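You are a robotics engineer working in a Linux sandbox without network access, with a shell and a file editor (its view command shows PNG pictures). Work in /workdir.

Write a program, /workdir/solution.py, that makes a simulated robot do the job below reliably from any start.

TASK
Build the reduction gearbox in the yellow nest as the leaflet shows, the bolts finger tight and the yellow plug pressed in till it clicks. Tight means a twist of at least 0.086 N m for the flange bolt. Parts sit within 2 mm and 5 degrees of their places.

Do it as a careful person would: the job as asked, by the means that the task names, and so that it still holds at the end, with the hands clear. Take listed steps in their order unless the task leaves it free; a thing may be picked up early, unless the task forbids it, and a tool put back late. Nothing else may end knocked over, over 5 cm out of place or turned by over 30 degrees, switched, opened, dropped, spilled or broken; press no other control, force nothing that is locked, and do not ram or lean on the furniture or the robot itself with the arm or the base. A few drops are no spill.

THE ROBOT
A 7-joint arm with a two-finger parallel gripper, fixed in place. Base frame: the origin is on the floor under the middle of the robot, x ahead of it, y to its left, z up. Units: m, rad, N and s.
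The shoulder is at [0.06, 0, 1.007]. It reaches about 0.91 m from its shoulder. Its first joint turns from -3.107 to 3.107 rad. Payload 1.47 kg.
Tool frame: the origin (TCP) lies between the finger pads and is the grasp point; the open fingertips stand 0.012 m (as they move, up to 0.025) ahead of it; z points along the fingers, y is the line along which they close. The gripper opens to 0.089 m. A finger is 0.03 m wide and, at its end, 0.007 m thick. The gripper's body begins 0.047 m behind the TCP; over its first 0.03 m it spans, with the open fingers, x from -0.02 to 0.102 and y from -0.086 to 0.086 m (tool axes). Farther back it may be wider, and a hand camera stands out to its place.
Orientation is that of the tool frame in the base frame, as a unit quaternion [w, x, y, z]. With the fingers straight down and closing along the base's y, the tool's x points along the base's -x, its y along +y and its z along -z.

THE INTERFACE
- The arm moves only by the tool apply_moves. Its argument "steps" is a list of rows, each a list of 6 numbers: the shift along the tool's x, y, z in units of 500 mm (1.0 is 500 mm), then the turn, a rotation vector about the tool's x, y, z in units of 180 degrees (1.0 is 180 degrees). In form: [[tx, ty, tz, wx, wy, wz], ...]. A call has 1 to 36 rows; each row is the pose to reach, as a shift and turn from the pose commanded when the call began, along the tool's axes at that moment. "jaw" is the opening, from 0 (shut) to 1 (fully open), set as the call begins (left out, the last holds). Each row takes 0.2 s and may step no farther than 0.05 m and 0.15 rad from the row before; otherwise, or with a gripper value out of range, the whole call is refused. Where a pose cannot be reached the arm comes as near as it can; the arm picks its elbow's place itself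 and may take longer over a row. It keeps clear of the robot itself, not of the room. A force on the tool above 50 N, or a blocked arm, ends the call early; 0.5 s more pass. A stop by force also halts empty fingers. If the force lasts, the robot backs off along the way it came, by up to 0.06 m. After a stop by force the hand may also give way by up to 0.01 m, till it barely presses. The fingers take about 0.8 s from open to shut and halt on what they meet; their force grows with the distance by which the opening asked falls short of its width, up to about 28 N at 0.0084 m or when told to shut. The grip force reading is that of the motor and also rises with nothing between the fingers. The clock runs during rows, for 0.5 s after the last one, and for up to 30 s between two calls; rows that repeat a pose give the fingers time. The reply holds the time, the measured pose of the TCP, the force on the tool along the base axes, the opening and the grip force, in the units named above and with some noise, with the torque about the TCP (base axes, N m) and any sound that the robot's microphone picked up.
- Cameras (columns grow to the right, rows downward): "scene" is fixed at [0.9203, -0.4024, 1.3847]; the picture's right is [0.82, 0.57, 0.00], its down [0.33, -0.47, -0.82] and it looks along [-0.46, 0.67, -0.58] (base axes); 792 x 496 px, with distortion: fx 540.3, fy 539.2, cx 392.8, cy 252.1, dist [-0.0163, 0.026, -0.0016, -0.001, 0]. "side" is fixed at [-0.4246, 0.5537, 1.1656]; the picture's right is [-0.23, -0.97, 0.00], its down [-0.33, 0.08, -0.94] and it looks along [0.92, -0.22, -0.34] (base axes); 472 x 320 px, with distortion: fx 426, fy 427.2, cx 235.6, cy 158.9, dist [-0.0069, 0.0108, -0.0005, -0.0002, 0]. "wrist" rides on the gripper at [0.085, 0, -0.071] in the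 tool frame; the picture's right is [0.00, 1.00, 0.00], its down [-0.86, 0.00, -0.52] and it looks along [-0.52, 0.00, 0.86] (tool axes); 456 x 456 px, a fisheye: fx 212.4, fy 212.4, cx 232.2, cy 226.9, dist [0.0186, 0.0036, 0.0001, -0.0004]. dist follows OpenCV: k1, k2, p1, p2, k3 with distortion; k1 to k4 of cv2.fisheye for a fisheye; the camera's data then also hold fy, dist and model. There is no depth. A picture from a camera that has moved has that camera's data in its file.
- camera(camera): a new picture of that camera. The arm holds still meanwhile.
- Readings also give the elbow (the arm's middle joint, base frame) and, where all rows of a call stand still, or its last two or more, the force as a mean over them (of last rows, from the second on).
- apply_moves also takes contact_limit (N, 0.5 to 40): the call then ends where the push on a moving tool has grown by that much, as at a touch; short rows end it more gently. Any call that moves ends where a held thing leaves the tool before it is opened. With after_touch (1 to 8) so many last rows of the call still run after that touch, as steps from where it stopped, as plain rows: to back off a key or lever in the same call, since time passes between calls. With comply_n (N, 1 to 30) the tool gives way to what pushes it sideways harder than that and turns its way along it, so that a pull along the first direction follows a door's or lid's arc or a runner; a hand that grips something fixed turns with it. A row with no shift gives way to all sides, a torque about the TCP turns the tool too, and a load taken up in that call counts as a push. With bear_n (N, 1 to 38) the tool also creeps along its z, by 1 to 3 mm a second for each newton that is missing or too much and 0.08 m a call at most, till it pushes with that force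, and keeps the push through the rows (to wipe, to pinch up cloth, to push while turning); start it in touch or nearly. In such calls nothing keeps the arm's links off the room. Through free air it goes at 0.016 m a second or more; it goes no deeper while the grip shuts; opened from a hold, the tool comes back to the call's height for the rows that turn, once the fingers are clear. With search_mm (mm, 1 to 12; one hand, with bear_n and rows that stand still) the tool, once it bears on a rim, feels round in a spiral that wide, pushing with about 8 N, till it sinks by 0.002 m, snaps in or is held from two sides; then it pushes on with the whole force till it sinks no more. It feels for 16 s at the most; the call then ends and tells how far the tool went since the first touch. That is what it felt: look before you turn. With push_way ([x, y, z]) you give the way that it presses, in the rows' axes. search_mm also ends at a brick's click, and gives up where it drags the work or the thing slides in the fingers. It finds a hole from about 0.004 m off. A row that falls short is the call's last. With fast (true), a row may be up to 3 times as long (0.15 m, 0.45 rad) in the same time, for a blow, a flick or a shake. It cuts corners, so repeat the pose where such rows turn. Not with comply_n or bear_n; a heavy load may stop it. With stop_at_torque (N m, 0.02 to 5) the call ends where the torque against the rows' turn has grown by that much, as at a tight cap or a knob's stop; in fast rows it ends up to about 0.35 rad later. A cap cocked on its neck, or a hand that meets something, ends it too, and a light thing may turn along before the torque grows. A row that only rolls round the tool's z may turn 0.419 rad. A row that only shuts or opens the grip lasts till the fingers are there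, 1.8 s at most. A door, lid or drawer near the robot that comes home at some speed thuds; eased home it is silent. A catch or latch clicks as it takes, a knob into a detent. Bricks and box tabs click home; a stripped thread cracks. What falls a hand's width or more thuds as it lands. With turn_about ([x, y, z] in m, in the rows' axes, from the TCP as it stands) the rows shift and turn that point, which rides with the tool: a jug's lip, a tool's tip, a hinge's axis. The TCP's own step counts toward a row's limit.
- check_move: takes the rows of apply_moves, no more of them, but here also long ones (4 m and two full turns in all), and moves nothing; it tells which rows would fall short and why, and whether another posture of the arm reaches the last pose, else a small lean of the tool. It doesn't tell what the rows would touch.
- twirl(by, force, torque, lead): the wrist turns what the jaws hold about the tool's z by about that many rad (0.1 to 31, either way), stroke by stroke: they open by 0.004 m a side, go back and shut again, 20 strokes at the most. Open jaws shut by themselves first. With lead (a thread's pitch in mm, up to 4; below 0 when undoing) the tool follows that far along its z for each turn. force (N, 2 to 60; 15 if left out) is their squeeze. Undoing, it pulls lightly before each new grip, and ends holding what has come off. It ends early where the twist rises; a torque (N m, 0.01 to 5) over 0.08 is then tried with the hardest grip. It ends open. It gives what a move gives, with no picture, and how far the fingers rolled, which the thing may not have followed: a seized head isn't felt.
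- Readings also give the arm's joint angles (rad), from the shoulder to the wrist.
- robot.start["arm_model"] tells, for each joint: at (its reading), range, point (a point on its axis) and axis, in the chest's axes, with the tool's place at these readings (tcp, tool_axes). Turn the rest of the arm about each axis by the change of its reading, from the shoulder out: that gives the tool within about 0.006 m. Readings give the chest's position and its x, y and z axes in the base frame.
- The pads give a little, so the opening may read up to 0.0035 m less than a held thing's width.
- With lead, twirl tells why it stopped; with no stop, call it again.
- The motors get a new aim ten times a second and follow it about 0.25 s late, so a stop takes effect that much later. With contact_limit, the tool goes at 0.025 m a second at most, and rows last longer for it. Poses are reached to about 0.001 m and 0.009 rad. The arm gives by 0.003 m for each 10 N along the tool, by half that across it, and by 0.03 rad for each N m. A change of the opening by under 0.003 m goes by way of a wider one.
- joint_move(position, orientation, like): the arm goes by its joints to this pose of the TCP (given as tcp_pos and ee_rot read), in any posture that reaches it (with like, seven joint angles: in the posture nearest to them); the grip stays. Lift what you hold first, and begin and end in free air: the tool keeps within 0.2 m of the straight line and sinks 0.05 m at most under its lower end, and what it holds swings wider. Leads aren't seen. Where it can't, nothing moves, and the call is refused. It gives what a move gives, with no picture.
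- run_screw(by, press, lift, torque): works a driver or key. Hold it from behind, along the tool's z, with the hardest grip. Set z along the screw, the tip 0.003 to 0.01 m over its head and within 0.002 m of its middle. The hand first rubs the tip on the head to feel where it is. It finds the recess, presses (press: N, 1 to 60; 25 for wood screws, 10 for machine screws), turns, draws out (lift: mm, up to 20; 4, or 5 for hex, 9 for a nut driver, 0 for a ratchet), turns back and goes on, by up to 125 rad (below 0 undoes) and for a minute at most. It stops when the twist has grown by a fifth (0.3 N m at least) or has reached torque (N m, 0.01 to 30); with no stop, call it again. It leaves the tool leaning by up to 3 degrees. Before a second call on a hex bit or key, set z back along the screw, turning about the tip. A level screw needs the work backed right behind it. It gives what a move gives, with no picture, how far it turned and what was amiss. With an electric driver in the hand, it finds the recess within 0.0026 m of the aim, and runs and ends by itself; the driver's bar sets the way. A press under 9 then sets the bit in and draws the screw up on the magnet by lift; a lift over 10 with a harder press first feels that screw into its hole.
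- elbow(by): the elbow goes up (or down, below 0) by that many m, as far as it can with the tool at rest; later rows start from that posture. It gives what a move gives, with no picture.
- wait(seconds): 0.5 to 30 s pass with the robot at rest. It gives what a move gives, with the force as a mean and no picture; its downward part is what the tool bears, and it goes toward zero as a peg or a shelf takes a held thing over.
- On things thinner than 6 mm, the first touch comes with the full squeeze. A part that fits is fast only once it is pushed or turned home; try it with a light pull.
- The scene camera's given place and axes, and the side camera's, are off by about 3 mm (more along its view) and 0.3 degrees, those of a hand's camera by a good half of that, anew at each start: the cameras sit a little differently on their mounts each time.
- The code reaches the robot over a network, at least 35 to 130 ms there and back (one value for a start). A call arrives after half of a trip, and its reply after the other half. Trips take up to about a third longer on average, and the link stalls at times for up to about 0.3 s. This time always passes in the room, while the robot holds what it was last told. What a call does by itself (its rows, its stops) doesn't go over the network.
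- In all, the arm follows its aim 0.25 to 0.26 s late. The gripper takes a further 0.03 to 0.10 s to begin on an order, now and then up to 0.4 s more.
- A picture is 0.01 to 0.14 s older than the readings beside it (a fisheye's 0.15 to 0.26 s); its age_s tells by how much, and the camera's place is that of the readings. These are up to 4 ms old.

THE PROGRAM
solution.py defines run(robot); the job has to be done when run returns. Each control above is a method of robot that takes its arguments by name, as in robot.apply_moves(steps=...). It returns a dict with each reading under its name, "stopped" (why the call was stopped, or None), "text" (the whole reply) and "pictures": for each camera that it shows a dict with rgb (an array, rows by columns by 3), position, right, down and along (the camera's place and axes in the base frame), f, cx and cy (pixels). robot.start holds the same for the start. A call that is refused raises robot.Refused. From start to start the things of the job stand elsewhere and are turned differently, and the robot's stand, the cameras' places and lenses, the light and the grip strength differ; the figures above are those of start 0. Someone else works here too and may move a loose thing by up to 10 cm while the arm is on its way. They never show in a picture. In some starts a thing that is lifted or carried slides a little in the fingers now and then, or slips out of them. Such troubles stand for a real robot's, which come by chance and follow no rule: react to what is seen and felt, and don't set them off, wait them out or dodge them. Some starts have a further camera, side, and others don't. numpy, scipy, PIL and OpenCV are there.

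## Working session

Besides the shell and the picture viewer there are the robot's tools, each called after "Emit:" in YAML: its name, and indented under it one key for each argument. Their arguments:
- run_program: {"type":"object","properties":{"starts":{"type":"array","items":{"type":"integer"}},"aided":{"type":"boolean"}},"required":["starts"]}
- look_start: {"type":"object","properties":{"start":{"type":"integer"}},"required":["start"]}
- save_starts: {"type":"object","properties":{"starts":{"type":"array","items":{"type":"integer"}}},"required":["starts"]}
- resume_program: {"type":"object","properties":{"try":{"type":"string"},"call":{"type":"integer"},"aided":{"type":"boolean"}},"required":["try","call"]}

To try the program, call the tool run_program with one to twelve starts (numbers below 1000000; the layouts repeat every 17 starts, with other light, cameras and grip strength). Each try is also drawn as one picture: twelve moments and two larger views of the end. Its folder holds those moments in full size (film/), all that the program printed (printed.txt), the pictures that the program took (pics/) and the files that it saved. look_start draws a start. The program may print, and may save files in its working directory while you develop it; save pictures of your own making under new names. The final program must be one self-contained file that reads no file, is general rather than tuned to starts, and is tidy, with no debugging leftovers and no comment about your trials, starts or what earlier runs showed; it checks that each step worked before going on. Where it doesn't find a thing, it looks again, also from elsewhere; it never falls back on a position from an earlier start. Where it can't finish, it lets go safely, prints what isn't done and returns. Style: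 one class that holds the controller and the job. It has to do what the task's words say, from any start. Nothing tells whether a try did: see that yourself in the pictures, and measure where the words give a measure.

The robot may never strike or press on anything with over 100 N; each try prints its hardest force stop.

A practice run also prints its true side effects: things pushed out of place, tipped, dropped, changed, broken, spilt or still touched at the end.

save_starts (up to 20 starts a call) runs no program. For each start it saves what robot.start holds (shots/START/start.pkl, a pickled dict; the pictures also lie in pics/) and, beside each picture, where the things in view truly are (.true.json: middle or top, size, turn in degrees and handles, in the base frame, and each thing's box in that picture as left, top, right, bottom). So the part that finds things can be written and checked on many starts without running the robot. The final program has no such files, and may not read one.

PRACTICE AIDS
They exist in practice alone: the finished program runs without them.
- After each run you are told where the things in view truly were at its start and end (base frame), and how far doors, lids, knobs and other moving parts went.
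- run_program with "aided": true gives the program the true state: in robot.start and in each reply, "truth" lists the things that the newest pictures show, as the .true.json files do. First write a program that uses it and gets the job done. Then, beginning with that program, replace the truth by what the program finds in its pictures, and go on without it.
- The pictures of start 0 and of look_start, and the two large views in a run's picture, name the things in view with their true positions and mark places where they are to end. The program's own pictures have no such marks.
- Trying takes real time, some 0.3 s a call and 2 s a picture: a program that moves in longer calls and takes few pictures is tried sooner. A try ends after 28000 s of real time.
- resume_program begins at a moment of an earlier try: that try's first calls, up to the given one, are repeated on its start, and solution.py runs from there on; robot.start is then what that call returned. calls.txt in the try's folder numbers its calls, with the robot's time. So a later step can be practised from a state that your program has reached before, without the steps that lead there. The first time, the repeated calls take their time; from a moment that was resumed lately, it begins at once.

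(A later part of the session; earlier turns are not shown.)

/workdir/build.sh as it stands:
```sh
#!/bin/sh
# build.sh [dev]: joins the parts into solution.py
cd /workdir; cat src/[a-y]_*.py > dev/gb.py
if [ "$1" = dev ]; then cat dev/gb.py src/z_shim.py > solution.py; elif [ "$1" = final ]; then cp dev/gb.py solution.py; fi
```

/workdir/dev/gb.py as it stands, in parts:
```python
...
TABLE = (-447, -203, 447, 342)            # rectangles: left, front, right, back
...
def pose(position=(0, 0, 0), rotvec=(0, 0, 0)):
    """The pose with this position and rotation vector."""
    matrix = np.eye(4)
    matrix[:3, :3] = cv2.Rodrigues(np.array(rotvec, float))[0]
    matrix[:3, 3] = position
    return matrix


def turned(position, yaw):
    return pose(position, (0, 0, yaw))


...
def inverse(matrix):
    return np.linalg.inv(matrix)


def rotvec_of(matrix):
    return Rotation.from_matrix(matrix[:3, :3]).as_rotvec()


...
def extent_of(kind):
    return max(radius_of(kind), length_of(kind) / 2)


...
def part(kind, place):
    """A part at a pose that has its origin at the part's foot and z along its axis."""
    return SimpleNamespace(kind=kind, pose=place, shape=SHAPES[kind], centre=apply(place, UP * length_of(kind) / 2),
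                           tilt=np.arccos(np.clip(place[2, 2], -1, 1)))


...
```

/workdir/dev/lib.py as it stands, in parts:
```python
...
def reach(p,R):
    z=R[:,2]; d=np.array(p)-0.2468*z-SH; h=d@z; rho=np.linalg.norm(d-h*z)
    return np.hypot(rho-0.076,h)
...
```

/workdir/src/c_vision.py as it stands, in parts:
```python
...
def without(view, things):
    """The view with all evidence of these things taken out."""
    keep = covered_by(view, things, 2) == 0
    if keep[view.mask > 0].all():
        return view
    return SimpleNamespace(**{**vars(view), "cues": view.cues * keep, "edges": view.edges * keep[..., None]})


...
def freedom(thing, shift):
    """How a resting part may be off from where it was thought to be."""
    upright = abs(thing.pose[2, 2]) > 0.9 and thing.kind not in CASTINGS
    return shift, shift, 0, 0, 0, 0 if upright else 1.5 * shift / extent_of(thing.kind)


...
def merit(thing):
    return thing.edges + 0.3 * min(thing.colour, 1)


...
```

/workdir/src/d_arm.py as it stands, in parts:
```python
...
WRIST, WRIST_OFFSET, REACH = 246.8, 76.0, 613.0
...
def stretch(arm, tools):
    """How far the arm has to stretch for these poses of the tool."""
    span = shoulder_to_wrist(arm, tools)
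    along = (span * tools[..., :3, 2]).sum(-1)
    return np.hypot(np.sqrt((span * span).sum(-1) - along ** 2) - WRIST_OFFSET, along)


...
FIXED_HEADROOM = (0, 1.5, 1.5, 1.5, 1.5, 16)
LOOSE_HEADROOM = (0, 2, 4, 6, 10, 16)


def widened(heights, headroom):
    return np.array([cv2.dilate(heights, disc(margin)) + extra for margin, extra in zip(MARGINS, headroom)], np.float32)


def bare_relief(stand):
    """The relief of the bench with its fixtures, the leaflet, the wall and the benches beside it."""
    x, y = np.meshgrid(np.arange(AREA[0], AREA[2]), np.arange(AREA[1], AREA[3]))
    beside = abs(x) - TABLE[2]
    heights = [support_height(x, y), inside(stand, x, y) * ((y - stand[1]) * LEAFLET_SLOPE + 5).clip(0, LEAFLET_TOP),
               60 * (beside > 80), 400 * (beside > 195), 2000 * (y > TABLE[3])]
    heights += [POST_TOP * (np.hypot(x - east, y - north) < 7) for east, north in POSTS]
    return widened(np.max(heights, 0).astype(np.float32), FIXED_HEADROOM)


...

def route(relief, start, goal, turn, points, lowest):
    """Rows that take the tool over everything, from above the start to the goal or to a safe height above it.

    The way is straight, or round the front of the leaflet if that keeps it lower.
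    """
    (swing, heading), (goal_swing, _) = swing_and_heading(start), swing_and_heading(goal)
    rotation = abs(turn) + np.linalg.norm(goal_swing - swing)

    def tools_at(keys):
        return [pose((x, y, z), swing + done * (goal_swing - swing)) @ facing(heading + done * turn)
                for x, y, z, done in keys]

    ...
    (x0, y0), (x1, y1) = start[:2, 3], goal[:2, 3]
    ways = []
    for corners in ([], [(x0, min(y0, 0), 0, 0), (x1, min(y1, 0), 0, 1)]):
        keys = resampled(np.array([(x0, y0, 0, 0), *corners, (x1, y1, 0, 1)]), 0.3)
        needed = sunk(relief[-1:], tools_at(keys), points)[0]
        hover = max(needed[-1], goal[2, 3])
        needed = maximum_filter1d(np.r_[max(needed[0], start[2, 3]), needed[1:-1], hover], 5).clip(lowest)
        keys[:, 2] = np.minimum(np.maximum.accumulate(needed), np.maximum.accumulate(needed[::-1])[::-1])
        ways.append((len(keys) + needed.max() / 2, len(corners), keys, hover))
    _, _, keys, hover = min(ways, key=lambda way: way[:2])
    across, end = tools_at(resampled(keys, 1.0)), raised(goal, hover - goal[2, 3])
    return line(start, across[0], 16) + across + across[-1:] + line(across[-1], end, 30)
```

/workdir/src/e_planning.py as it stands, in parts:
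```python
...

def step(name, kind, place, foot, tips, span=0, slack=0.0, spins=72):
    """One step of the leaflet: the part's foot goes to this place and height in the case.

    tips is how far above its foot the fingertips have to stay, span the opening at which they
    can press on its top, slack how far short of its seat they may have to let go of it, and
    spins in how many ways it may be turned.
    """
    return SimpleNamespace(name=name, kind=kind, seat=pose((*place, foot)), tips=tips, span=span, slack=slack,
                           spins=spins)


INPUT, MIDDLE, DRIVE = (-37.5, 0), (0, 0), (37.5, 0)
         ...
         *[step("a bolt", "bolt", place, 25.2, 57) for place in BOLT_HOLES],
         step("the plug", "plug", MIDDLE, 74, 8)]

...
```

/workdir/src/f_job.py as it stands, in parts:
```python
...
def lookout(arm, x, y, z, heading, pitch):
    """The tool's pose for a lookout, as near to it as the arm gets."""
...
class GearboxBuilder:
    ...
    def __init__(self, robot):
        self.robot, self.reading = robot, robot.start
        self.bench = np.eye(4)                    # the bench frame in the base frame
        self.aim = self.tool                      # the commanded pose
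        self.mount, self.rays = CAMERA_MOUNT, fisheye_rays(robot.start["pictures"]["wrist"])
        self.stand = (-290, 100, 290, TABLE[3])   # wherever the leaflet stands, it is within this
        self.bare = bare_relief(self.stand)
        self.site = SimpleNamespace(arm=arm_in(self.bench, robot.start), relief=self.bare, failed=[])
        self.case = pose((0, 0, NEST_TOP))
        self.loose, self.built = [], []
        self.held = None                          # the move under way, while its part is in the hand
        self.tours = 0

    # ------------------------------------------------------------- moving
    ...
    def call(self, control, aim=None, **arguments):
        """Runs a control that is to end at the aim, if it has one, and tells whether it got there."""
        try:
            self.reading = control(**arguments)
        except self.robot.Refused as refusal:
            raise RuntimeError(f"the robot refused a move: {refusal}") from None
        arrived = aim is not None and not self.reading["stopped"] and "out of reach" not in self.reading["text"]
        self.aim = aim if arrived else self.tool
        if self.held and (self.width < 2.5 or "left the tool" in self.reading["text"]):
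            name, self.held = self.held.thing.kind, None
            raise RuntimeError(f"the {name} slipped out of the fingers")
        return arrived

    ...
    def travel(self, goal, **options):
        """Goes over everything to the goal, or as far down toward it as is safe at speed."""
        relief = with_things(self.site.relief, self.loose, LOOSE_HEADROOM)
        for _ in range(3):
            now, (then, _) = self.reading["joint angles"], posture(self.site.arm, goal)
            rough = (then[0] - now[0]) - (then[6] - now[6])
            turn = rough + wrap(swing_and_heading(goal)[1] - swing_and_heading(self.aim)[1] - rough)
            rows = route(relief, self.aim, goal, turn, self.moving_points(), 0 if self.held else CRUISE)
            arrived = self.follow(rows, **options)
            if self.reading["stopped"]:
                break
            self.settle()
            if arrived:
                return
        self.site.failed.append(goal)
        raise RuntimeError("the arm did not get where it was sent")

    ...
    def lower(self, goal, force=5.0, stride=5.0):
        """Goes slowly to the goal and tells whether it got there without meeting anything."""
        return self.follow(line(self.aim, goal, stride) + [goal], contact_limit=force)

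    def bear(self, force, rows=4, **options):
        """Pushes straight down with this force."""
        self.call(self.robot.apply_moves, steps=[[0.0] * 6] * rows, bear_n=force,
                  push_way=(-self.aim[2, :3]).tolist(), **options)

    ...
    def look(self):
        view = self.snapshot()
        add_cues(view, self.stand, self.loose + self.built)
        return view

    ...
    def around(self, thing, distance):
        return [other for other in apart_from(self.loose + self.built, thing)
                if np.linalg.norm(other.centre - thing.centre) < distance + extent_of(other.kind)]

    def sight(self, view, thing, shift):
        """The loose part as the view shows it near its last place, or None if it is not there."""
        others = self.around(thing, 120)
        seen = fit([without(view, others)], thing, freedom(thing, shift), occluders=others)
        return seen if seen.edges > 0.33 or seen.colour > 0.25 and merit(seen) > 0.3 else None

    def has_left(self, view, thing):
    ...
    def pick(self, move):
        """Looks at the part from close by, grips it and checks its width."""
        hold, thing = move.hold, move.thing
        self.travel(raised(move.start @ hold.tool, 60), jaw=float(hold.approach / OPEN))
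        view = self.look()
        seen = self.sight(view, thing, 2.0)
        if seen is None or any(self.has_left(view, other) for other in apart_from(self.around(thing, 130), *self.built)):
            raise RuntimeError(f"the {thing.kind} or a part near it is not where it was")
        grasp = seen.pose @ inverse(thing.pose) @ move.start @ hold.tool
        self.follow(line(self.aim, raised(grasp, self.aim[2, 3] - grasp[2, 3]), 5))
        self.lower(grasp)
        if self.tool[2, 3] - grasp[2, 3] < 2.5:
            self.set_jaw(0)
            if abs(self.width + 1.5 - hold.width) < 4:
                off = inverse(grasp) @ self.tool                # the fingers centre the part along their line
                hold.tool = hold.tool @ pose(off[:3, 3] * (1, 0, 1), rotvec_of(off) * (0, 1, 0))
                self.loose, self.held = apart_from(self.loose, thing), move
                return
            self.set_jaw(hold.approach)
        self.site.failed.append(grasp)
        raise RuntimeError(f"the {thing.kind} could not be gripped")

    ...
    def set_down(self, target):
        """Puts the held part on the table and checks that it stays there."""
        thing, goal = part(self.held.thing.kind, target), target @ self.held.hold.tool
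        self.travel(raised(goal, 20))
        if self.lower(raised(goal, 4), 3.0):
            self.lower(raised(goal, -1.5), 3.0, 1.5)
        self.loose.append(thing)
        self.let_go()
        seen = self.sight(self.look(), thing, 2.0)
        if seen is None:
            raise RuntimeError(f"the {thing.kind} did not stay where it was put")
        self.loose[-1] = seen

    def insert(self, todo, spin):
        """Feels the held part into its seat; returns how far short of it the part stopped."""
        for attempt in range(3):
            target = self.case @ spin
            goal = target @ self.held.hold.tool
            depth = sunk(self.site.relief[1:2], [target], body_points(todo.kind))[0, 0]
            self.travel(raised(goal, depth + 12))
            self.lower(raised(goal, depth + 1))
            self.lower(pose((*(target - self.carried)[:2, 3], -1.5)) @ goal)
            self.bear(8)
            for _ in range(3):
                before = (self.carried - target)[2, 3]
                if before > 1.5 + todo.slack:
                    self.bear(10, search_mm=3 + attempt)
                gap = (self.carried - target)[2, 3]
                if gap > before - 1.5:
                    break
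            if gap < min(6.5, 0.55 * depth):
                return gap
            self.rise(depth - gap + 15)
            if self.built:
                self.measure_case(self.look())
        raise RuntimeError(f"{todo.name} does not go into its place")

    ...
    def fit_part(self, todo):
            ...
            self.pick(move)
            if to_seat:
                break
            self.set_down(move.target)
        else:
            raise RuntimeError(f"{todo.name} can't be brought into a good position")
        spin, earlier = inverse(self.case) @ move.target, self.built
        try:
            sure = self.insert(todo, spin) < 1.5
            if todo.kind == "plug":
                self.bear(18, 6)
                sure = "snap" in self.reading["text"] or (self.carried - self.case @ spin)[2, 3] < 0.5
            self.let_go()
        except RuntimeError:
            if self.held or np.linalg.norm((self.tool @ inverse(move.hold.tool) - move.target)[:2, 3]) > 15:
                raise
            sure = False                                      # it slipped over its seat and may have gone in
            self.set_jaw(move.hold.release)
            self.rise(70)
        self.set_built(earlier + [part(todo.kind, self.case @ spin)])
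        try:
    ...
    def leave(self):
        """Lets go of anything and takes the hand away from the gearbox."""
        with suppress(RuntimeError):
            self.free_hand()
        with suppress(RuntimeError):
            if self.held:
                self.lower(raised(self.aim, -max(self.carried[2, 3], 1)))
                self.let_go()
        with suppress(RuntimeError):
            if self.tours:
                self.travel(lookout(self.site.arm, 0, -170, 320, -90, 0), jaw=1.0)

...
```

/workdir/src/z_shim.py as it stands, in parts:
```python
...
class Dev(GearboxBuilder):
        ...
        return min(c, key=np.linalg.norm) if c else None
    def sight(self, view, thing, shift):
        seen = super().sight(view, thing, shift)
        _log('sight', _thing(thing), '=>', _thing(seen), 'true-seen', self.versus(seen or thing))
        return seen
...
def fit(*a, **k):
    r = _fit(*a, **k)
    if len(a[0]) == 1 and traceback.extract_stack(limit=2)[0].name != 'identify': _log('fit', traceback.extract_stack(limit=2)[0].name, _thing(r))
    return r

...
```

```bash
cd /workdir; cat > dev/sights.py <<'EOF'
import re,sys,glob,collections,numpy as np
np.set_printoptions(suppress=True,precision=2,linewidth=200)
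D=collections.defaultdict(list)
v=lambda s:np.array([float(x) for x in s.split()])
for pat in sys.argv[1:]:
  for f in sorted(glob.glob(f'/workdir/runs/{pat}*/log.txt')):
    R=[]
    for l in open(f):
        m=re.search(r'\] h(-?\d+) lean',l)
        if m and l.strip().startswith('.'): h=np.radians(float(m.group(1)))
        m=re.match(r' *sight ([a-z ]*)\[(.*?)\] tilt(\d+).* => [a-z ]*\[(.*?)\] tilt\d+ c(\S+) e(\S+) a\d+ true-seen (?:\[(.*?)\]|None)',l)
        if m and int(m.group(3))<10:
            d=v(m.group(7))[:2] if m.group(7) else np.full(2,np.nan)
            R.append((m.group(1),h,d,(v(m.group(4))-v(m.group(2)))[:2],float(m.group(5)),float(m.group(6))))
    off=np.nanmedian([r[2] for r in R if r[0]=='bearing'],0)
    for k,h,d,mv,c,e in R:
        T=np.array([[np.cos(h),np.sin(h)],[-np.sin(h),np.cos(h)]])
        D[k].append([*(T@(d-off)),*(T@(d-off+mv)),*(T@mv),c,e])
print('kind n | true-seen mean,sd (along,across) | true-survey mean, sd | moved mean sd | min c, e')
for k,a in D.items():
    a=np.array(a); a=a[np.linalg.norm(a[:,4:6],axis=1)<8]; m=np.nanmean(a,0); s=np.nanstd(a,0)
    print(k,len(a),m[:2],s[:2],'|',m[2:4],s[2:4],'|',m[4:6],s[4:6],'|',np.sort(a[:,6])[:3],np.sort(a[:,7])[:3])
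EOF
python3 dev/sights.py 019 020 2>/dev/null
```

```text
kind n | true-seen mean,sd (along,across) | true-survey mean, sd | moved mean sd | min c, e
input shaft 24 [0.18 0.07] [0.49 0.31] | [0.14 0.09] [0.46 0.29] | [-0.04  0.02] [0.37 0.22] | [0.61 0.61 0.73] [0.33 0.35 0.35]
dowel 34 [ 0.26 -0.01] [0.41 0.46] | [0.13 0.07] [0.49 0.52] | [-0.13  0.07] [0.34 0.32] | [0.26 0.98 1.03] [0.28 0.45 0.52]
case 12 [-0.45  1.18] [0.79 1.48] | [-0.23  1.36] [0.89 1.39] | [0.21 0.18] [0.22 0.13] | [0.98 0.98 0.98] [0.6  0.65 0.65]
bearing 79 [ 0.03 -0.06] [0.4  0.37] | [0.07 0.17] [0.5  0.42] | [0.04 0.22] [0.45 0.4 ] | [0.57 1.19 1.19] [0.29 0.43 0.43]
drive shaft 14 [ 0.18 -0.11] [0.41 0.31] | [0.05 0.14] [0.39 0.54] | [-0.13  0.26] [0.34 0.33] | [0.59 0.71 1.06] [0.45 0.53 0.6 ]
gear 24 [ 0.19 -0.21] [0.79 1.1 ] | [-0.12 -0.08] [0.64 0.47] | [-0.31  0.13] [0.6  0.81] | [0.99 1.   1.  ] [0.29 0.32 0.32]
spacer 13 [-0.09 -0.17] [0.61 0.39] | [ 0.05 -0.05] [0.61 0.32] | [0.15 0.12] [0.28 0.27] | [1.04 1.05 1.05] [0.57 0.59 0.61]
layshaft 17 [ 0.22 -0.49] [0.6  0.63] | [ 0.28 -0.08] [0.52 0.64] | [0.06 0.41] [0.48 0.62] | [0.35 0.89 0.92] [0.24 0.25 0.27]
cover 11 [-0.55  0.87] [0.89 1.6 ] | [-0.51  1.24] [0.91 1.6 ] | [0.04 0.36] [0.13 0.21] | [0.97 0.97 0.97] [0.56 0.56 0.56]
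bolt 30 [nan nan] [nan nan] | [nan nan] [nan nan] | [ 0.3  -0.06] [0.34 0.29] | [-0.48 -0.24  0.23] [0.34 0.37 0.38]
plug 11 [nan nan] [nan nan] | [nan nan] [nan nan] | [0.05 0.12] [0.16 0.17] | [0.98 1.   1.02] [0.6  0.66 0.67]
```

```bash
cd /workdir; python3 - <<'EOF'
p='src/d_arm.py'; s=open(p).read()
s=s.replace('''               60 * (beside > 80), 400 * (beside > 195), 2000 * (y > TABLE[3])]
''','''               60 * (beside > 80), 400 * (beside > 195)]
''')
s=s.replace('''    return widened(np.max(heights, 0).astype(np.float32), FIXED_HEADROOM)
''','''    walls = np.array([2000 * (y > TABLE[3] - margin) for margin in WALL_MARGINS], np.float32)
    return np.maximum(widened(np.max(heights, 0).astype(np.float32), FIXED_HEADROOM), walls)
''')
s=s.replace('''LOOSE_HEADROOM = (0, 2, 4, 6, 10, 16)
''','''LOOSE_HEADROOM = (0, 2, 4, 6, 10, 16)
WALL_MARGINS = (0, 14, 14, 14, 14, 6)     # the last level is for routes, which can't go over the wall
''')
s=s.replace("def route(relief, start, goal, turn, points, lowest):","def route(arm, relief, start, goal, turn, points, lowest):")
s=s.replace('''        ways.append((len(keys) + needed.max() / 2, len(corners), keys, hover))
''','''        strain = max(stretch(arm, np.array(tools_at(keys))).max() - REACH, 0)
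        ways.append((len(keys) + needed.max() / 2 + 5 * strain, len(corners), keys, hover))
''')
s=s.replace("The way is straight, or round the front of the leaflet if that keeps it lower.","The way is straight, or round the front of the leaflet if that keeps it lower or within reach.")
open(p,'w').write(s)

p='src/e_planning.py'; s=open(p).read()
s=s.replace("def step(name, kind, place, foot, tips, span=0, slack=0.0, spins=72):","def step(name, kind, place, foot, tips, span=0, slack=0.0, spins=72, force=8):")
s=s.replace('''    can press on its top, slack how far short of its seat they may have to let go of it, and
    spins in how many ways it may be turned.''','''    can press on its top, slack how far short of its seat they may have to let go of it, spins
    in how many ways it may be turned, and force how hard it is pushed home.''')
s=s.replace("spins=spins)","spins=spins, force=force)")
s=s.replace('step("the plug", "plug", MIDDLE, 74, 8)]','step("the plug", "plug", MIDDLE, 74, 8, force=16)]')
open(p,'w').write(s)

p='src/f_job.py'; s=open(p).read()
s=s.replace("rows = route(relief, self.aim,","rows = route(self.site.arm, relief, self.aim,")
s=s.replace('''        """The loose part as the view shows it near its last place, or None if it is not there."""
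        others = self.around(thing, 120)
        seen = fit([without(view, others)], thing, freedom(thing, shift), occluders=others)
        return seen if seen.edges > 0.33 or seen.colour > 0.25 and merit(seen) > 0.3 else None
''','''        """A loose part's place, by this view and by what was known, or None if it is no longer there."""
        others = self.around(thing, 120)
        seen = fit([without(view, others)], thing, freedom(thing, 2.0), occluders=others)
        offset = inverse(thing.pose) @ seen.pose
        if np.linalg.norm(seen.centre - thing.centre) > 5 or np.linalg.norm(rotvec_of(offset)) > 0.2:
            return None
        if seen.edges < 0.33 and (seen.colour < 0.25 or merit(seen) < 0.3):
            return None
        return part(thing.kind, thing.pose @ pose(0.6 * offset[:3, 3], 0.6 * rotvec_of(offset)))
''')
s=s.replace("def sight(self, view, thing, shift):","def sight(self, view, thing):").replace("self.sight(view, thing, 2.0)","self.sight(view, thing)").replace("self.sight(self.look(), thing, 2.0)","self.sight(self.look(), thing)")
s=s.replace("            self.bear(8)\n","            self.bear(todo.force)\n")
s=s.replace('''            sure = self.insert(todo, spin) < 1.5
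            if todo.kind == "plug":
                self.bear(18, 6)
                sure = "snap" in self.reading["text"] or (self.carried - self.case @ spin)[2, 3] < 0.5
''','''            self.clicked = False
            sure = self.insert(todo, spin) < 1.5 and (self.clicked or todo.kind != "plug")
''')
s=s.replace('''        self.aim = aim if arrived else self.tool
''','''        self.aim = aim if arrived else self.tool
        self.clicked |= "snap" in self.reading["text"]
''')
s=s.replace('''        self.tours = 0
''','''        self.tours, self.clicked = 0, False
''')
s=s.replace("lookout(self.site.arm, 0, -170, 320, -90, 0)","lookout(self.site.arm, 20, -130, 340, 30, 0)")
open(p,'w').write(s)

p='src/z_shim.py'; s=open(p).read()
s=s.replace("def sight(self, view, thing, shift):","def sight(self, view, thing):").replace("super().sight(view, thing, shift)","super().sight(view, thing)")
open(p,'w').write(s)
EOF
./build.sh dev; python3 -c "import solution"; cat dev/all27.sh; (time sh dev/all27.sh) 2>&1 | tail -22 | cut -c1-150
```

```text
cd /workdir; ./build.sh; OMP_NUM_THREADS=1 python3 dev/t27.py 0 1 2 3 4 5 6 7 8 > /tmp/a.txt 2>&1 &  OMP_NUM_THREADS=1 python3 dev/t27.py 9 10 11 12 13 14 15 16 > /tmp/b.txt 2>&1; wait; cat /tmp/a.txt /tmp/b.txt
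0 (-212.0, 142.0) t 2.1 23.4 err mean 0.68 max 1.61 min c 0.63 e 0.58 s 562 missing {} bad [] []
1 (-212.0, 144.0) t 1.8 30.0 err mean 0.58 max 2.00 min c 0.80 e 0.64 s 731 missing {} bad [] []
2 (-212.0, 140.0) t 1.8 24.1 err mean 0.49 max 0.90 min c 0.83 e 0.63 s 478 missing {} bad [] []
3 (-218.0, 130.0) t 2.0 23.2 err mean 0.48 max 0.79 min c 0.74 e 0.60 s 393 missing {} bad [] []
4 (-214.0, 144.0) t 1.7 22.5 err mean 0.52 max 0.97 min c 0.72 e 0.60 s 591 missing {} bad [] []
5 (-268.0, 138.0) t 1.9 23.0 err mean 0.43 max 1.06 min c 0.73 e 0.56 s 623 missing {} bad [] []
6 (-214.0, 142.0) t 1.6 22.3 err mean 0.49 max 0.92 min c 0.67 e 0.53 s 666 missing {} bad [] []
7 (-214.0, 144.0) t 1.6 23.0 err mean 0.56 max 0.96 min c 0.79 e 0.61 s 714 missing {} bad [] []
8 (-212.0, 142.0) t 1.6 20.0 err mean 0.50 max 0.82 min c 0.73 e 0.54 s 571 missing {} bad [] []
9 (-214.0, 144.0) t 2.2 22.2 err mean 0.50 max 1.12 min c 0.72 e 0.60 s 769 missing {} bad [] []
10 (-214.0, 142.0) t 1.9 23.7 err mean 0.51 max 0.88 min c 0.76 e 0.44 s 508 missing {} bad [] [('dowel', 90), ('layshaft', 90)]
11 (-212.0, 142.0) t 2.4 23.9 err mean 0.41 max 0.73 min c 0.69 e 0.63 s 527 missing {} bad [] []
12 (-214.0, 140.0) t 1.8 22.2 err mean 0.43 max 0.83 min c 0.79 e 0.52 s 446 missing {} bad [] [('layshaft', 90)]
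13 (-252.0, 124.0) t 1.8 27.7 err mean 0.52 max 1.34 min c 0.68 e 0.58 s 504 missing {} bad [] []
14 (-214.0, 142.0) t 2.0 23.6 err mean 0.56 max 1.43 min c 0.88 e 0.62 s 753 missing {} bad [] []
15 (-178.0, 140.0) t 2.1 22.1 err mean 0.42 max 0.88 min c 0.46 e 0.50 s 419 missing {} bad [] [('dowel', 90), ('input shaft', 90)]
16 (-218.0, 136.0) t 1.7 22.5 err mean 0.41 max 0.91 min c 0.68 e 0.59 s 564 missing {} bad [] []

real	3m53.544s
user	7m7.544s
sys	0m7.711s
```

```bash
cd /workdir; python3 - <<'EOF'
p='src/f_job.py'; s=open(p).read()
s=s.replace("if np.linalg.norm(seen.centre - thing.centre) > 5 or np.linalg.norm(rotvec_of(offset)) > 0.2:","if max(np.linalg.norm(seen.centre - thing.centre), np.linalg.norm(rotvec_of(offset)) * extent_of(thing.kind)) > 5:")
open(p,'w').write(s)
EOF
./build.sh dev; python3 -c "import solution"
```

```text
(no output)
```

Emit:
run_program:
  starts: [7,11,13,14,16,27,29,32,21,22,19,26]
  aided: true

```text
start 7: the simulator could not run this start; take another

start 11: the program ran to its end; ended at 1145 s after 470 calls; force stops 0; side effects: none; picture: runs/021_start11/film.png
truly, at the start (base frame, m): lower reducer case middle [0.382, 0.419, 0.743], turned -87.0 degrees; reducer cover middle [0.53, 0.367, 0.757], turned 176.0 degrees; sealed ball bearing middle [0.315, -0.092, 0.736], turned 155.0 degrees; sealed ball bearing middle [0.584, 0.192, 0.736], turned -92.0 degrees; sealed ball bearing middle [0.671, -0.099, 0.736], turned -103.0 degrees; sealed ball bearing middle [0.409, 0.261, 0.736], turned -28.0 degrees; sealed ball bearing middle [0.365, 0.094, 0.736], turned -41.0 degrees; sealed ball bearing middle [0.601, -0.119, 0.736], turned 12.0 degrees; splined input shaft middle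 [0.702, -0.171, 0.774], turned 142.0 degrees; short layshaft middle [0.373, -0.109, 0.759], turned -166.0 degrees; plain drive shaft middle [0.517, -0.147, 0.784], turned -90.0 degrees; reducer gear middle [0.627, 0.511, 0.736], turned 108.0 degrees; reducer gear middle [0.529, 0.508, 0.736], turned 27.0 degrees; brass spacer tube middle [0.328, 0.304, 0.739], turned -120.0 degrees; black dowel middle [0.549, -0.103, 0.741], turned -161.0 degrees; black dowel middle [0.367, -0.189, 0.741], turned -131.0 degrees
truly, at the end (base frame, m): lower reducer case middle [0.501, 0.171, 0.755], turned -90.0 degrees; reducer cover middle [0.501, 0.172, 0.795], turned -90.0 degrees; sealed ball bearing middle [0.499, 0.133, 0.762], turned -52.0 degrees; sealed ball bearing middle [0.499, 0.208, 0.808], turned -39.0 degrees; sealed ball bearing middle [0.499, 0.133, 0.807], turned 32.0 degrees; sealed ball bearing middle [0.499, 0.171, 0.807], turned 56.0 degrees; sealed ball bearing middle [0.499, 0.208, 0.762], turned 26.0 degrees; sealed ball bearing middle [0.499, 0.17, 0.762], turned 143.0 degrees; splined input shaft middle [0.499, 0.208, 0.8], turned -142.0 degrees; short layshaft middle [0.499, 0.17, 0.785], turned -60.0 degrees; plain drive shaft middle [0.499, 0.133, 0.8], turned -54.0 degrees; reducer gear middle [0.499, 0.17, 0.793], turned 134.0 degrees; reducer gear middle [0.499, 0.133, 0.777], turned -2.0 degrees; brass spacer tube middle [0.499, 0.133, 0.792], turned -154.0 degrees; black dowel middle [0.539, 0.153, 0.767], turned -160.0 degrees; black dowel middle [0.463, 0.201, 0.767], turned 65.0 degrees
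Setback: the bearing could not be gripped.
The gearbox is built, with its bolts tight and its plug in.
clock 1145 calls 469 pics 65 cpu 122

start 13: the program ran to its end; ended at 1165 s after 473 calls; force stops 0; side effects: none; picture: runs/021_start13/film.png
truly, at the start (base frame, m): lower reducer case middle [0.209, 0.373, 0.743], turned 91.0 degrees; reducer cover middle [0.319, 0.514, 0.757], turned -42.0 degrees; sealed ball bearing middle [0.34, 0.216, 0.736], turned 110.0 degrees; sealed ball bearing middle [0.483, 0.058, 0.736], turned -50.0 degrees; sealed ball bearing middle [0.694, 0.0, 0.736], turned -18.0 degrees; sealed ball bearing middle [0.775, 0.125, 0.736], turned -55.0 degrees; sealed ball bearing middle [0.737, 0.278, 0.736], turned -56.0 degrees; sealed ball bearing middle [0.422, 0.116, 0.736], turned 47.0 degrees; splined input shaft middle [0.507, 0.125, 0.774], turned -116.0 degrees; short layshaft middle [0.494, 0.408, 0.759], turned 80.0 degrees; plain drive shaft middle [0.682, 0.12, 0.784], turned -45.0 degrees; reducer gear middle [0.166, 0.529, 0.736], turned 41.0 degrees; reducer gear middle [0.317, 0.689, 0.736], turned 102.0 degrees; brass spacer tube middle [0.306, 0.25, 0.739], turned -149.0 degrees; black dowel middle [0.537, 0.077, 0.741], turned 179.0 degrees; black dowel middle [0.39, 0.302, 0.753], turned 81.0 degrees
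truly, at the end (base frame, m): lower reducer case middle [0.446, 0.333, 0.755], turned -45.0 degrees; reducer cover middle [0.446, 0.334, 0.795], turned -45.0 degrees; sealed ball bearing middle [0.472, 0.305, 0.807], turned 67.0 degrees; sealed ball bearing middle [0.445, 0.331, 0.762], turned -95.0 degrees; sealed ball bearing middle [0.471, 0.304, 0.762], turned -38.0 degrees; sealed ball bearing middle [0.445, 0.331, 0.807], turned 52.0 degrees; sealed ball bearing middle [0.419, 0.358, 0.808], turned 59.0 degrees; sealed ball bearing middle [0.419, 0.358, 0.762], turned -20.0 degrees; splined input shaft middle [0.419, 0.358, 0.8], turned -145.0 degrees; short layshaft middle [0.445, 0.331, 0.785], turned 44.0 degrees; plain drive shaft middle [0.472, 0.305, 0.8], turned -20.0 degrees; reducer gear middle [0.472, 0.305, 0.777], turned -12.0 degrees; reducer gear middle [0.445, 0.331, 0.793], turned 136.0 degrees; brass spacer tube middle [0.472, 0.305, 0.792], turned 140.0 degrees; black dowel middle [0.398, 0.327, 0.767], turned -144.0 degrees; black dowel middle [0.486, 0.346, 0.767], turned 80.0 degrees
Setback: the gear could not be gripped.
The gearbox is built, with its bolts tight and its plug in.
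clock 1165 calls 472 pics 67 cpu 124

start 14: the program ran to its end; ended at 1007 s after 408 calls; force stops 0; side effects: none; picture: runs/021_start14/film.png
truly, at the start (base frame, m): lower reducer case middle [0.082, 0.472, 0.743], turned -63.0 degrees; reducer cover middle [0.198, 0.6, 0.757], turned -40.0 degrees; sealed ball bearing middle [0.27, 0.487, 0.736], turned 71.0 degrees; sealed ball bearing middle [0.448, 0.378, 0.736], turned 23.0 degrees; sealed ball bearing middle [0.68, 0.217, 0.736], turned 110.0 degrees; sealed ball bearing middle [0.211, 0.258, 0.736], turned -151.0 degrees; sealed ball bearing middle [0.528, 0.326, 0.736], turned -30.0 degrees; sealed ball bearing middle [0.534, 0.041, 0.736], turned -21.0 degrees; splined input shaft middle [0.467, 0.104, 0.774], turned -83.0 degrees; short layshaft middle [0.436, 0.054, 0.759], turned 170.0 degrees; plain drive shaft middle [0.576, 0.155, 0.784], turned -45.0 degrees; reducer gear middle [-0.044, 0.563, 0.736], turned 83.0 degrees; reducer gear middle [0.159, 0.744, 0.736], turned -142.0 degrees; brass spacer tube middle [0.271, 0.245, 0.739], turned -1.0 degrees; black dowel middle [0.443, 0.161, 0.741], turned -103.0 degrees; black dowel middle [0.298, 0.35, 0.753], turned 140.0 degrees
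truly, at the end (base frame, m): lower reducer case middle [0.34, 0.368, 0.755], turned -45.0 degrees; reducer cover middle [0.34, 0.369, 0.795], turned -45.0 degrees; sealed ball bearing middle [0.366, 0.34, 0.807], turned 32.0 degrees; sealed ball bearing middle [0.313, 0.393, 0.808], turned 74.0 degrees; sealed ball bearing middle [0.366, 0.34, 0.762], turned -135.0 degrees; sealed ball bearing middle [0.339, 0.366, 0.762], turned -75.0 degrees; sealed ball bearing middle [0.339, 0.367, 0.807], turned -9.0 degrees; splined input shaft middle [0.313, 0.393, 0.8], turned 7.0 degrees; short layshaft middle [0.339, 0.367, 0.785], turned -70.0 degrees; plain drive shaft middle [0.366, 0.34, 0.8], turned -10.0 degrees; reducer gear middle [0.366, 0.34, 0.777], turned 33.0 degrees; reducer gear middle [0.339, 0.366, 0.793], turned -112.0 degrees; brass spacer tube middle [0.366, 0.34, 0.792], turned -1.0 degrees; black dowel middle [0.292, 0.362, 0.767], turned -107.0 degrees; black dowel middle [0.38, 0.382, 0.767], turned 129.0 degrees; flange bolt middle [0.366, 0.297, 0.803], turned -137.0 degrees
The gearbox is built, with its bolts tight and its plug in.
clock 1007 calls 407 pics 54 cpu 99

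start 16: the program ran to its end; ended at 991 s after 409 calls; force stops 0; side effects: none; picture: runs/021_start16/film.png
truly, at the start (base frame, m): lower reducer case middle [0.214, 0.425, 0.743], turned 129.0 degrees; reducer cover middle [0.313, 0.525, 0.757], turned 121.0 degrees; sealed ball bearing middle [0.397, 0.223, 0.736], turned 43.0 degrees; sealed ball bearing middle [0.646, 0.258, 0.736], turned 141.0 degrees; sealed ball bearing middle [0.275, 0.283, 0.736], turned 151.0 degrees; sealed ball bearing middle [0.336, 0.242, 0.736], turned 134.0 degrees; sealed ball bearing middle [0.437, 0.178, 0.736], turned -103.0 degrees; sealed ball bearing middle [0.587, 0.285, 0.736], turned 175.0 degrees; splined input shaft middle [0.739, 0.262, 0.774], turned -111.0 degrees; short layshaft middle [0.581, 0.017, 0.759], turned 134.0 degrees; plain drive shaft middle [0.682, 0.12, 0.784], turned -45.0 degrees; reducer gear middle [0.094, 0.521, 0.736], turned -18.0 degrees; reducer gear middle [0.181, 0.594, 0.736], turned -86.0 degrees; brass spacer tube middle [0.375, 0.184, 0.739], turned -150.0 degrees; black dowel middle [0.53, 0.36, 0.741], turned -103.0 degrees; black dowel middle [0.46, 0.266, 0.753], turned 23.0 degrees
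truly, at the end (base frame, m): lower reducer case middle [0.445, 0.333, 0.755], turned -45.0 degrees; reducer cover middle [0.446, 0.334, 0.795], turned -45.0 degrees; sealed ball bearing middle [0.472, 0.305, 0.807], turned 43.0 degrees; sealed ball bearing middle [0.471, 0.305, 0.762], turned 77.0 degrees; sealed ball bearing middle [0.445, 0.332, 0.762], turned 52.0 degrees; sealed ball bearing middle [0.445, 0.332, 0.807], turned 74.0 degrees; sealed ball bearing middle [0.418, 0.358, 0.762], turned -172.0 degrees; sealed ball bearing middle [0.418, 0.358, 0.808], turned -102.0 degrees; splined input shaft middle [0.418, 0.358, 0.8], turned 92.0 degrees; short layshaft middle [0.445, 0.332, 0.785], turned 93.0 degrees; plain drive shaft middle [0.471, 0.305, 0.8], turned -20.0 degrees; reducer gear middle [0.472, 0.305, 0.777], turned -68.0 degrees; reducer gear middle [0.445, 0.332, 0.793], turned 148.0 degrees; brass spacer tube middle [0.472, 0.305, 0.792], turned -150.0 degrees; black dowel middle [0.398, 0.327, 0.767], turned -70.0 degrees; black dowel middle [0.486, 0.347, 0.767], turned -26.0 degrees
The gearbox is built, with its bolts tight and its plug in.
clock 991 calls 408 pics 54 cpu 93

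start 27: the simulator could not run this start; take another

start 29: the program did not end by itself; ended at 66 s after 52 calls; force stops 0; side effects: none; picture: runs/021_start29/film.png
truly, at the start (base frame, m): lower reducer case middle [0.09, 0.449, 0.743], turned -54.0 degrees; reducer cover middle [0.245, 0.708, 0.757], turned 60.0 degrees; sealed ball bearing middle [0.202, 0.256, 0.736], turned 120.0 degrees; sealed ball bearing middle [0.259, 0.294, 0.736], turned -12.0 degrees; sealed ball bearing middle [0.476, -0.002, 0.736], turned 103.0 degrees; sealed ball bearing middle [0.485, 0.355, 0.736], turned -112.0 degrees; sealed ball bearing middle [0.586, 0.017, 0.736], turned 12.0 degrees; sealed ball bearing middle [0.499, 0.075, 0.736], turned 100.0 degrees; splined input shaft middle [0.166, 0.324, 0.774], turned 119.0 degrees; short layshaft middle [0.299, 0.25, 0.742], turned 68.0 degrees; plain drive shaft middle [0.576, 0.155, 0.784], turned -45.0 degrees; reducer gear middle [-0.055, 0.526, 0.736], turned -103.0 degrees; reducer gear middle [0.157, 0.591, 0.736], turned -4.0 degrees; brass spacer tube middle [0.297, 0.219, 0.739], turned -142.0 degrees; black dowel middle [0.414, 0.447, 0.741], turned 34.0 degrees; black dowel middle [0.313, 0.119, 0.741], turned -78.0 degrees
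truly, at the end (base frame, m): lower reducer case middle [0.09, 0.449, 0.743], turned -54.0 degrees; reducer cover middle [0.245, 0.708, 0.757], turned 60.0 degrees; sealed ball bearing middle [0.202, 0.256, 0.736], turned 120.0 degrees; sealed ball bearing middle [0.259, 0.294, 0.736], turned -12.0 degrees; sealed ball bearing middle [0.476, -0.002, 0.736], turned 103.0 degrees; sealed ball bearing middle [0.485, 0.355, 0.736], turned -112.0 degrees; sealed ball bearing middle [0.586, 0.017, 0.736], turned 12.0 degrees; sealed ball bearing middle [0.499, 0.075, 0.736], turned 100.0 degrees; splined input shaft middle [0.166, 0.324, 0.774], turned 119.0 degrees; short layshaft middle [0.299, 0.25, 0.742], turned 68.0 degrees; plain drive shaft middle [0.576, 0.155, 0.784], turned -45.0 degrees; reducer gear middle [-0.055, 0.526, 0.736], turned -103.0 degrees; reducer gear middle [0.157, 0.591, 0.736], turned -4.0 degrees; brass spacer tube middle [0.297, 0.219, 0.739], turned -142.0 degrees; black dowel middle [0.414, 0.447, 0.741], turned 34.0 degrees; black dowel middle [0.313, 0.119, 0.741], turned -78.0 degrees

start 32: the program ran to its end; ended at 1330 s after 534 calls; force stops 0; side effects: none; picture: runs/021_start32/film.png
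truly, at the start (base frame, m): lower reducer case middle [0.094, 0.483, 0.743], turned 137.0 degrees; reducer cover middle [0.225, 0.782, 0.757], turned -61.0 degrees; sealed ball bearing middle [0.2, 0.525, 0.736], turned -30.0 degrees; sealed ball bearing middle [0.378, 0.159, 0.736], turned 59.0 degrees; sealed ball bearing middle [0.365, 0.29, 0.736], turned 111.0 degrees; sealed ball bearing middle [0.263, 0.272, 0.736], turned -177.0 degrees; sealed ball bearing middle [0.516, 0.316, 0.736], turned -11.0 degrees; sealed ball bearing middle [0.546, 0.04, 0.736], turned -113.0 degrees; splined input shaft middle [0.583, 0.057, 0.742], turned 50.0 degrees; short layshaft middle [0.279, 0.395, 0.771], turned -126.0 degrees; plain drive shaft middle [0.54, 0.191, 0.784], turned -45.0 degrees; reducer gear middle [0.106, 0.693, 0.736], turned -165.0 degrees; reducer gear middle [-0.007, 0.667, 0.736], turned -78.0 degrees; brass spacer tube middle [0.3, 0.218, 0.739], turned 70.0 degrees; black dowel middle [0.496, 0.082, 0.741], turned 114.0 degrees; black dowel middle [0.337, 0.51, 0.736], turned 145.0 degrees
truly, at the end (base frame, m): lower reducer case middle [0.304, 0.403, 0.755], turned -45.0 degrees; reducer cover middle [0.305, 0.403, 0.795], turned -45.0 degrees; sealed ball bearing middle [0.277, 0.428, 0.762], turned 29.0 degrees; sealed ball bearing middle [0.304, 0.401, 0.807], turned 88.0 degrees; sealed ball bearing middle [0.278, 0.428, 0.808], turned -113.0 degrees; sealed ball bearing middle [0.33, 0.375, 0.762], turned -67.0 degrees; sealed ball bearing middle [0.304, 0.401, 0.762], turned 114.0 degrees; sealed ball bearing middle [0.33, 0.375, 0.807], turned -23.0 degrees; splined input shaft middle [0.277, 0.428, 0.8], turned 54.0 degrees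; short layshaft middle [0.304, 0.401, 0.785], turned -62.0 degrees; plain drive shaft middle [0.33, 0.375, 0.8], turned -11.0 degrees; reducer gear middle [0.304, 0.402, 0.793], turned -129.0 degrees; reducer gear middle [0.33, 0.375, 0.777], turned -118.0 degrees; brass spacer tube middle [0.33, 0.375, 0.792], turned 85.0 degrees; black dowel middle [0.345, 0.416, 0.767], turned 149.0 degrees; black dowel middle [0.257, 0.397, 0.767], turned -138.0 degrees
Setback: the bearing could not be gripped.
The gearbox is built, with its bolts tight and its plug in.
clock 1330 calls 533 pics 75 cpu 132

start 21: the simulator could not run this start; take another

start 22: the program ran to its end; ended at 1520 s after 620 calls; force stops 0; side effects: none; picture: runs/021_start22/film.png
truly, at the start (base frame, m): lower reducer case middle [0.131, 0.497, 0.743], turned -41.0 degrees; reducer cover middle [0.216, 0.597, 0.757], turned -45.0 degrees; sealed ball bearing middle [0.211, 0.358, 0.736], turned 105.0 degrees; sealed ball bearing middle [0.266, 0.33, 0.736], turned 96.0 degrees; sealed ball bearing middle [0.566, 0.325, 0.736], turned -70.0 degrees; sealed ball bearing middle [0.572, 0.041, 0.736], turned -12.0 degrees; sealed ball bearing middle [0.47, 0.122, 0.736], turned 130.0 degrees; sealed ball bearing middle [0.351, 0.205, 0.736], turned -20.0 degrees; splined input shaft middle [0.322, 0.404, 0.786], turned 175.0 degrees; short layshaft middle [0.465, 0.459, 0.759], turned 61.0 degrees; plain drive shaft middle [0.611, 0.191, 0.784], turned -45.0 degrees; reducer gear middle [0.022, 0.576, 0.736], turned 131.0 degrees; reducer gear middle [0.092, 0.662, 0.736], turned -177.0 degrees; brass spacer tube middle [0.409, 0.131, 0.739], turned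 -135.0 degrees; black dowel middle [0.432, 0.392, 0.753], turned 92.0 degrees; black dowel middle [0.686, 0.233, 0.741], turned 120.0 degrees
truly, at the end (base frame, m): lower reducer case middle [0.375, 0.404, 0.755], turned -45.0 degrees; reducer cover middle [0.376, 0.404, 0.795], turned -45.0 degrees; sealed ball bearing middle [0.401, 0.375, 0.762], turned 175.0 degrees; sealed ball bearing middle [0.375, 0.402, 0.762], turned 169.0 degrees; sealed ball bearing middle [0.348, 0.428, 0.808], turned 14.0 degrees; sealed ball bearing middle [0.348, 0.428, 0.762], turned 116.0 degrees; sealed ball bearing middle [0.375, 0.402, 0.807], turned -112.0 degrees; sealed ball bearing middle [0.401, 0.375, 0.807], turned 54.0 degrees; splined input shaft middle [0.348, 0.428, 0.8], turned -136.0 degrees; short layshaft middle [0.375, 0.402, 0.785], turned 101.0 degrees; plain drive shaft middle [0.401, 0.375, 0.8], turned 61.0 degrees; reducer gear middle [0.401, 0.376, 0.777], turned 131.0 degrees; reducer gear middle [0.375, 0.402, 0.793], turned -167.0 degrees; brass spacer tube middle [0.401, 0.375, 0.792], turned -150.0 degrees; black dowel middle [0.328, 0.397, 0.767], turned -71.0 degrees; black dowel middle [0.416, 0.417, 0.767], turned 144.0 degrees
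Setback: the drive shaft slipped out of the fingers.
Setback: the gear could not be gripped.
Setback: the bearing slipped out of the fingers.
The gearbox is built, with its bolts tight and its plug in.
clock 1520 calls 619 pics 97 cpu 147

start 19: the program ran to its end; ended at 1162 s after 465 calls; force stops 0; side effects: none; picture: runs/021_start19/film.png
truly, at the start (base frame, m): lower reducer case middle [0.201, 0.505, 0.743], turned -52.0 degrees; reducer cover middle [0.281, 0.605, 0.757], turned -47.0 degrees; sealed ball bearing middle [0.355, 0.262, 0.736], turned -129.0 degrees; sealed ball bearing middle [0.338, 0.327, 0.736], turned -19.0 degrees; sealed ball bearing middle [0.768, 0.337, 0.736], turned 16.0 degrees; sealed ball bearing middle [0.644, 0.014, 0.736], turned 53.0 degrees; sealed ball bearing middle [0.723, 0.277, 0.736], turned -29.0 degrees; sealed ball bearing middle [0.546, 0.123, 0.736], turned -67.0 degrees; splined input shaft middle [0.577, 0.178, 0.774], turned -160.0 degrees; short layshaft middle [0.607, 0.05, 0.759], turned 115.0 degrees; plain drive shaft middle [0.682, 0.191, 0.784], turned -45.0 degrees; reducer gear middle [0.344, 0.718, 0.736], turned 105.0 degrees; reducer gear middle [0.167, 0.688, 0.736], turned 169.0 degrees; brass spacer tube middle [0.41, 0.291, 0.739], turned 79.0 degrees; black dowel middle [0.636, 0.129, 0.741], turned -118.0 degrees; black dowel middle [0.411, 0.351, 0.753], turned -83.0 degrees
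truly, at the end (base frame, m): lower reducer case middle [0.446, 0.403, 0.755], turned -45.0 degrees; reducer cover middle [0.446, 0.404, 0.795], turned -45.0 degrees; sealed ball bearing middle [0.445, 0.401, 0.762], turned -35.0 degrees; sealed ball bearing middle [0.419, 0.428, 0.762], turned 69.0 degrees; sealed ball bearing middle [0.419, 0.428, 0.808], turned 52.0 degrees; sealed ball bearing middle [0.472, 0.375, 0.807], turned 51.0 degrees; sealed ball bearing middle [0.445, 0.402, 0.807], turned 64.0 degrees; sealed ball bearing middle [0.472, 0.375, 0.762], turned -131.0 degrees; splined input shaft middle [0.419, 0.428, 0.8], turned -75.0 degrees; short layshaft middle [0.445, 0.401, 0.785], turned -125.0 degrees; plain drive shaft middle [0.472, 0.375, 0.8], turned -16.0 degrees; reducer gear middle [0.446, 0.401, 0.793], turned 126.0 degrees; reducer gear middle [0.472, 0.375, 0.777], turned 114.0 degrees; brass spacer tube middle [0.472, 0.375, 0.792], turned 89.0 degrees; black dowel middle [0.398, 0.397, 0.767], turned -113.0 degrees; black dowel middle [0.486, 0.417, 0.767], turned -85.0 degrees
Setback: the gear could not be gripped.
The gearbox is built, with its bolts tight and its plug in.
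clock 1162 calls 464 pics 67 cpu 117

start 26: the program ran to its end; ended at 988 s after 413 calls; force stops 0; side effects: none; picture: runs/021_start26/film.png
truly, at the start (base frame, m): lower reducer case middle [0.472, 0.465, 0.743], turned -177.0 degrees; reducer cover middle [0.511, 0.314, 0.757], turned -91.0 degrees; sealed ball bearing middle [0.592, -0.179, 0.736], turned 116.0 degrees; sealed ball bearing middle [0.544, 0.193, 0.736], turned -158.0 degrees; sealed ball bearing middle [0.635, -0.282, 0.736], turned 57.0 degrees; sealed ball bearing middle [0.326, -0.293, 0.736], turned -111.0 degrees; sealed ball bearing middle [0.406, -0.321, 0.736], turned 41.0 degrees; sealed ball bearing middle [0.351, -0.14, 0.736], turned 5.0 degrees; splined input shaft middle [0.526, 0.107, 0.786], turned -171.0 degrees; short layshaft middle [0.372, -0.239, 0.759], turned -37.0 degrees; plain drive shaft middle [0.517, -0.247, 0.784], turned -90.0 degrees; reducer gear middle [0.386, 0.236, 0.736], turned 85.0 degrees; reducer gear middle [0.605, 0.379, 0.736], turned 6.0 degrees; brass spacer tube middle [0.399, 0.032, 0.739], turned 139.0 degrees; black dowel middle [0.325, -0.25, 0.741], turned 8.0 degrees; black dowel middle [0.404, -0.029, 0.741], turned -121.0 degrees
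truly, at the end (base frame, m): lower reducer case middle [0.501, 0.07, 0.755], turned -90.0 degrees; reducer cover middle [0.501, 0.071, 0.795], turned -90.0 degrees; sealed ball bearing middle [0.499, 0.07, 0.762], turned -134.0 degrees; sealed ball bearing middle [0.499, 0.07, 0.807], turned -158.0 degrees; sealed ball bearing middle [0.499, 0.032, 0.807], turned -11.0 degrees; sealed ball bearing middle [0.499, 0.032, 0.762], turned 174.0 degrees; sealed ball bearing middle [0.499, 0.107, 0.762], turned 120.0 degrees; splined input shaft middle [0.499, 0.107, 0.8], turned -131.0 degrees; short layshaft middle [0.499, 0.07, 0.785], turned 88.0 degrees; plain drive shaft middle [0.499, 0.032, 0.8], turned -55.0 degrees; reducer gear middle [0.499, 0.07, 0.793], turned 120.0 degrees; reducer gear middle [0.499, 0.032, 0.777], turned -24.0 degrees; brass spacer tube middle [0.499, 0.032, 0.792], turned 123.0 degrees; black dowel middle [0.463, 0.1, 0.767], turned -143.0 degrees; black dowel middle [0.539, 0.052, 0.767], turned -117.0 degrees; flange bolt middle [0.499, 0.14, 0.803], turned -105.0 degrees
The gearbox is built, with its bolts tight and its plug in.
clock 988 calls 412 pics 54 cpu 91
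```

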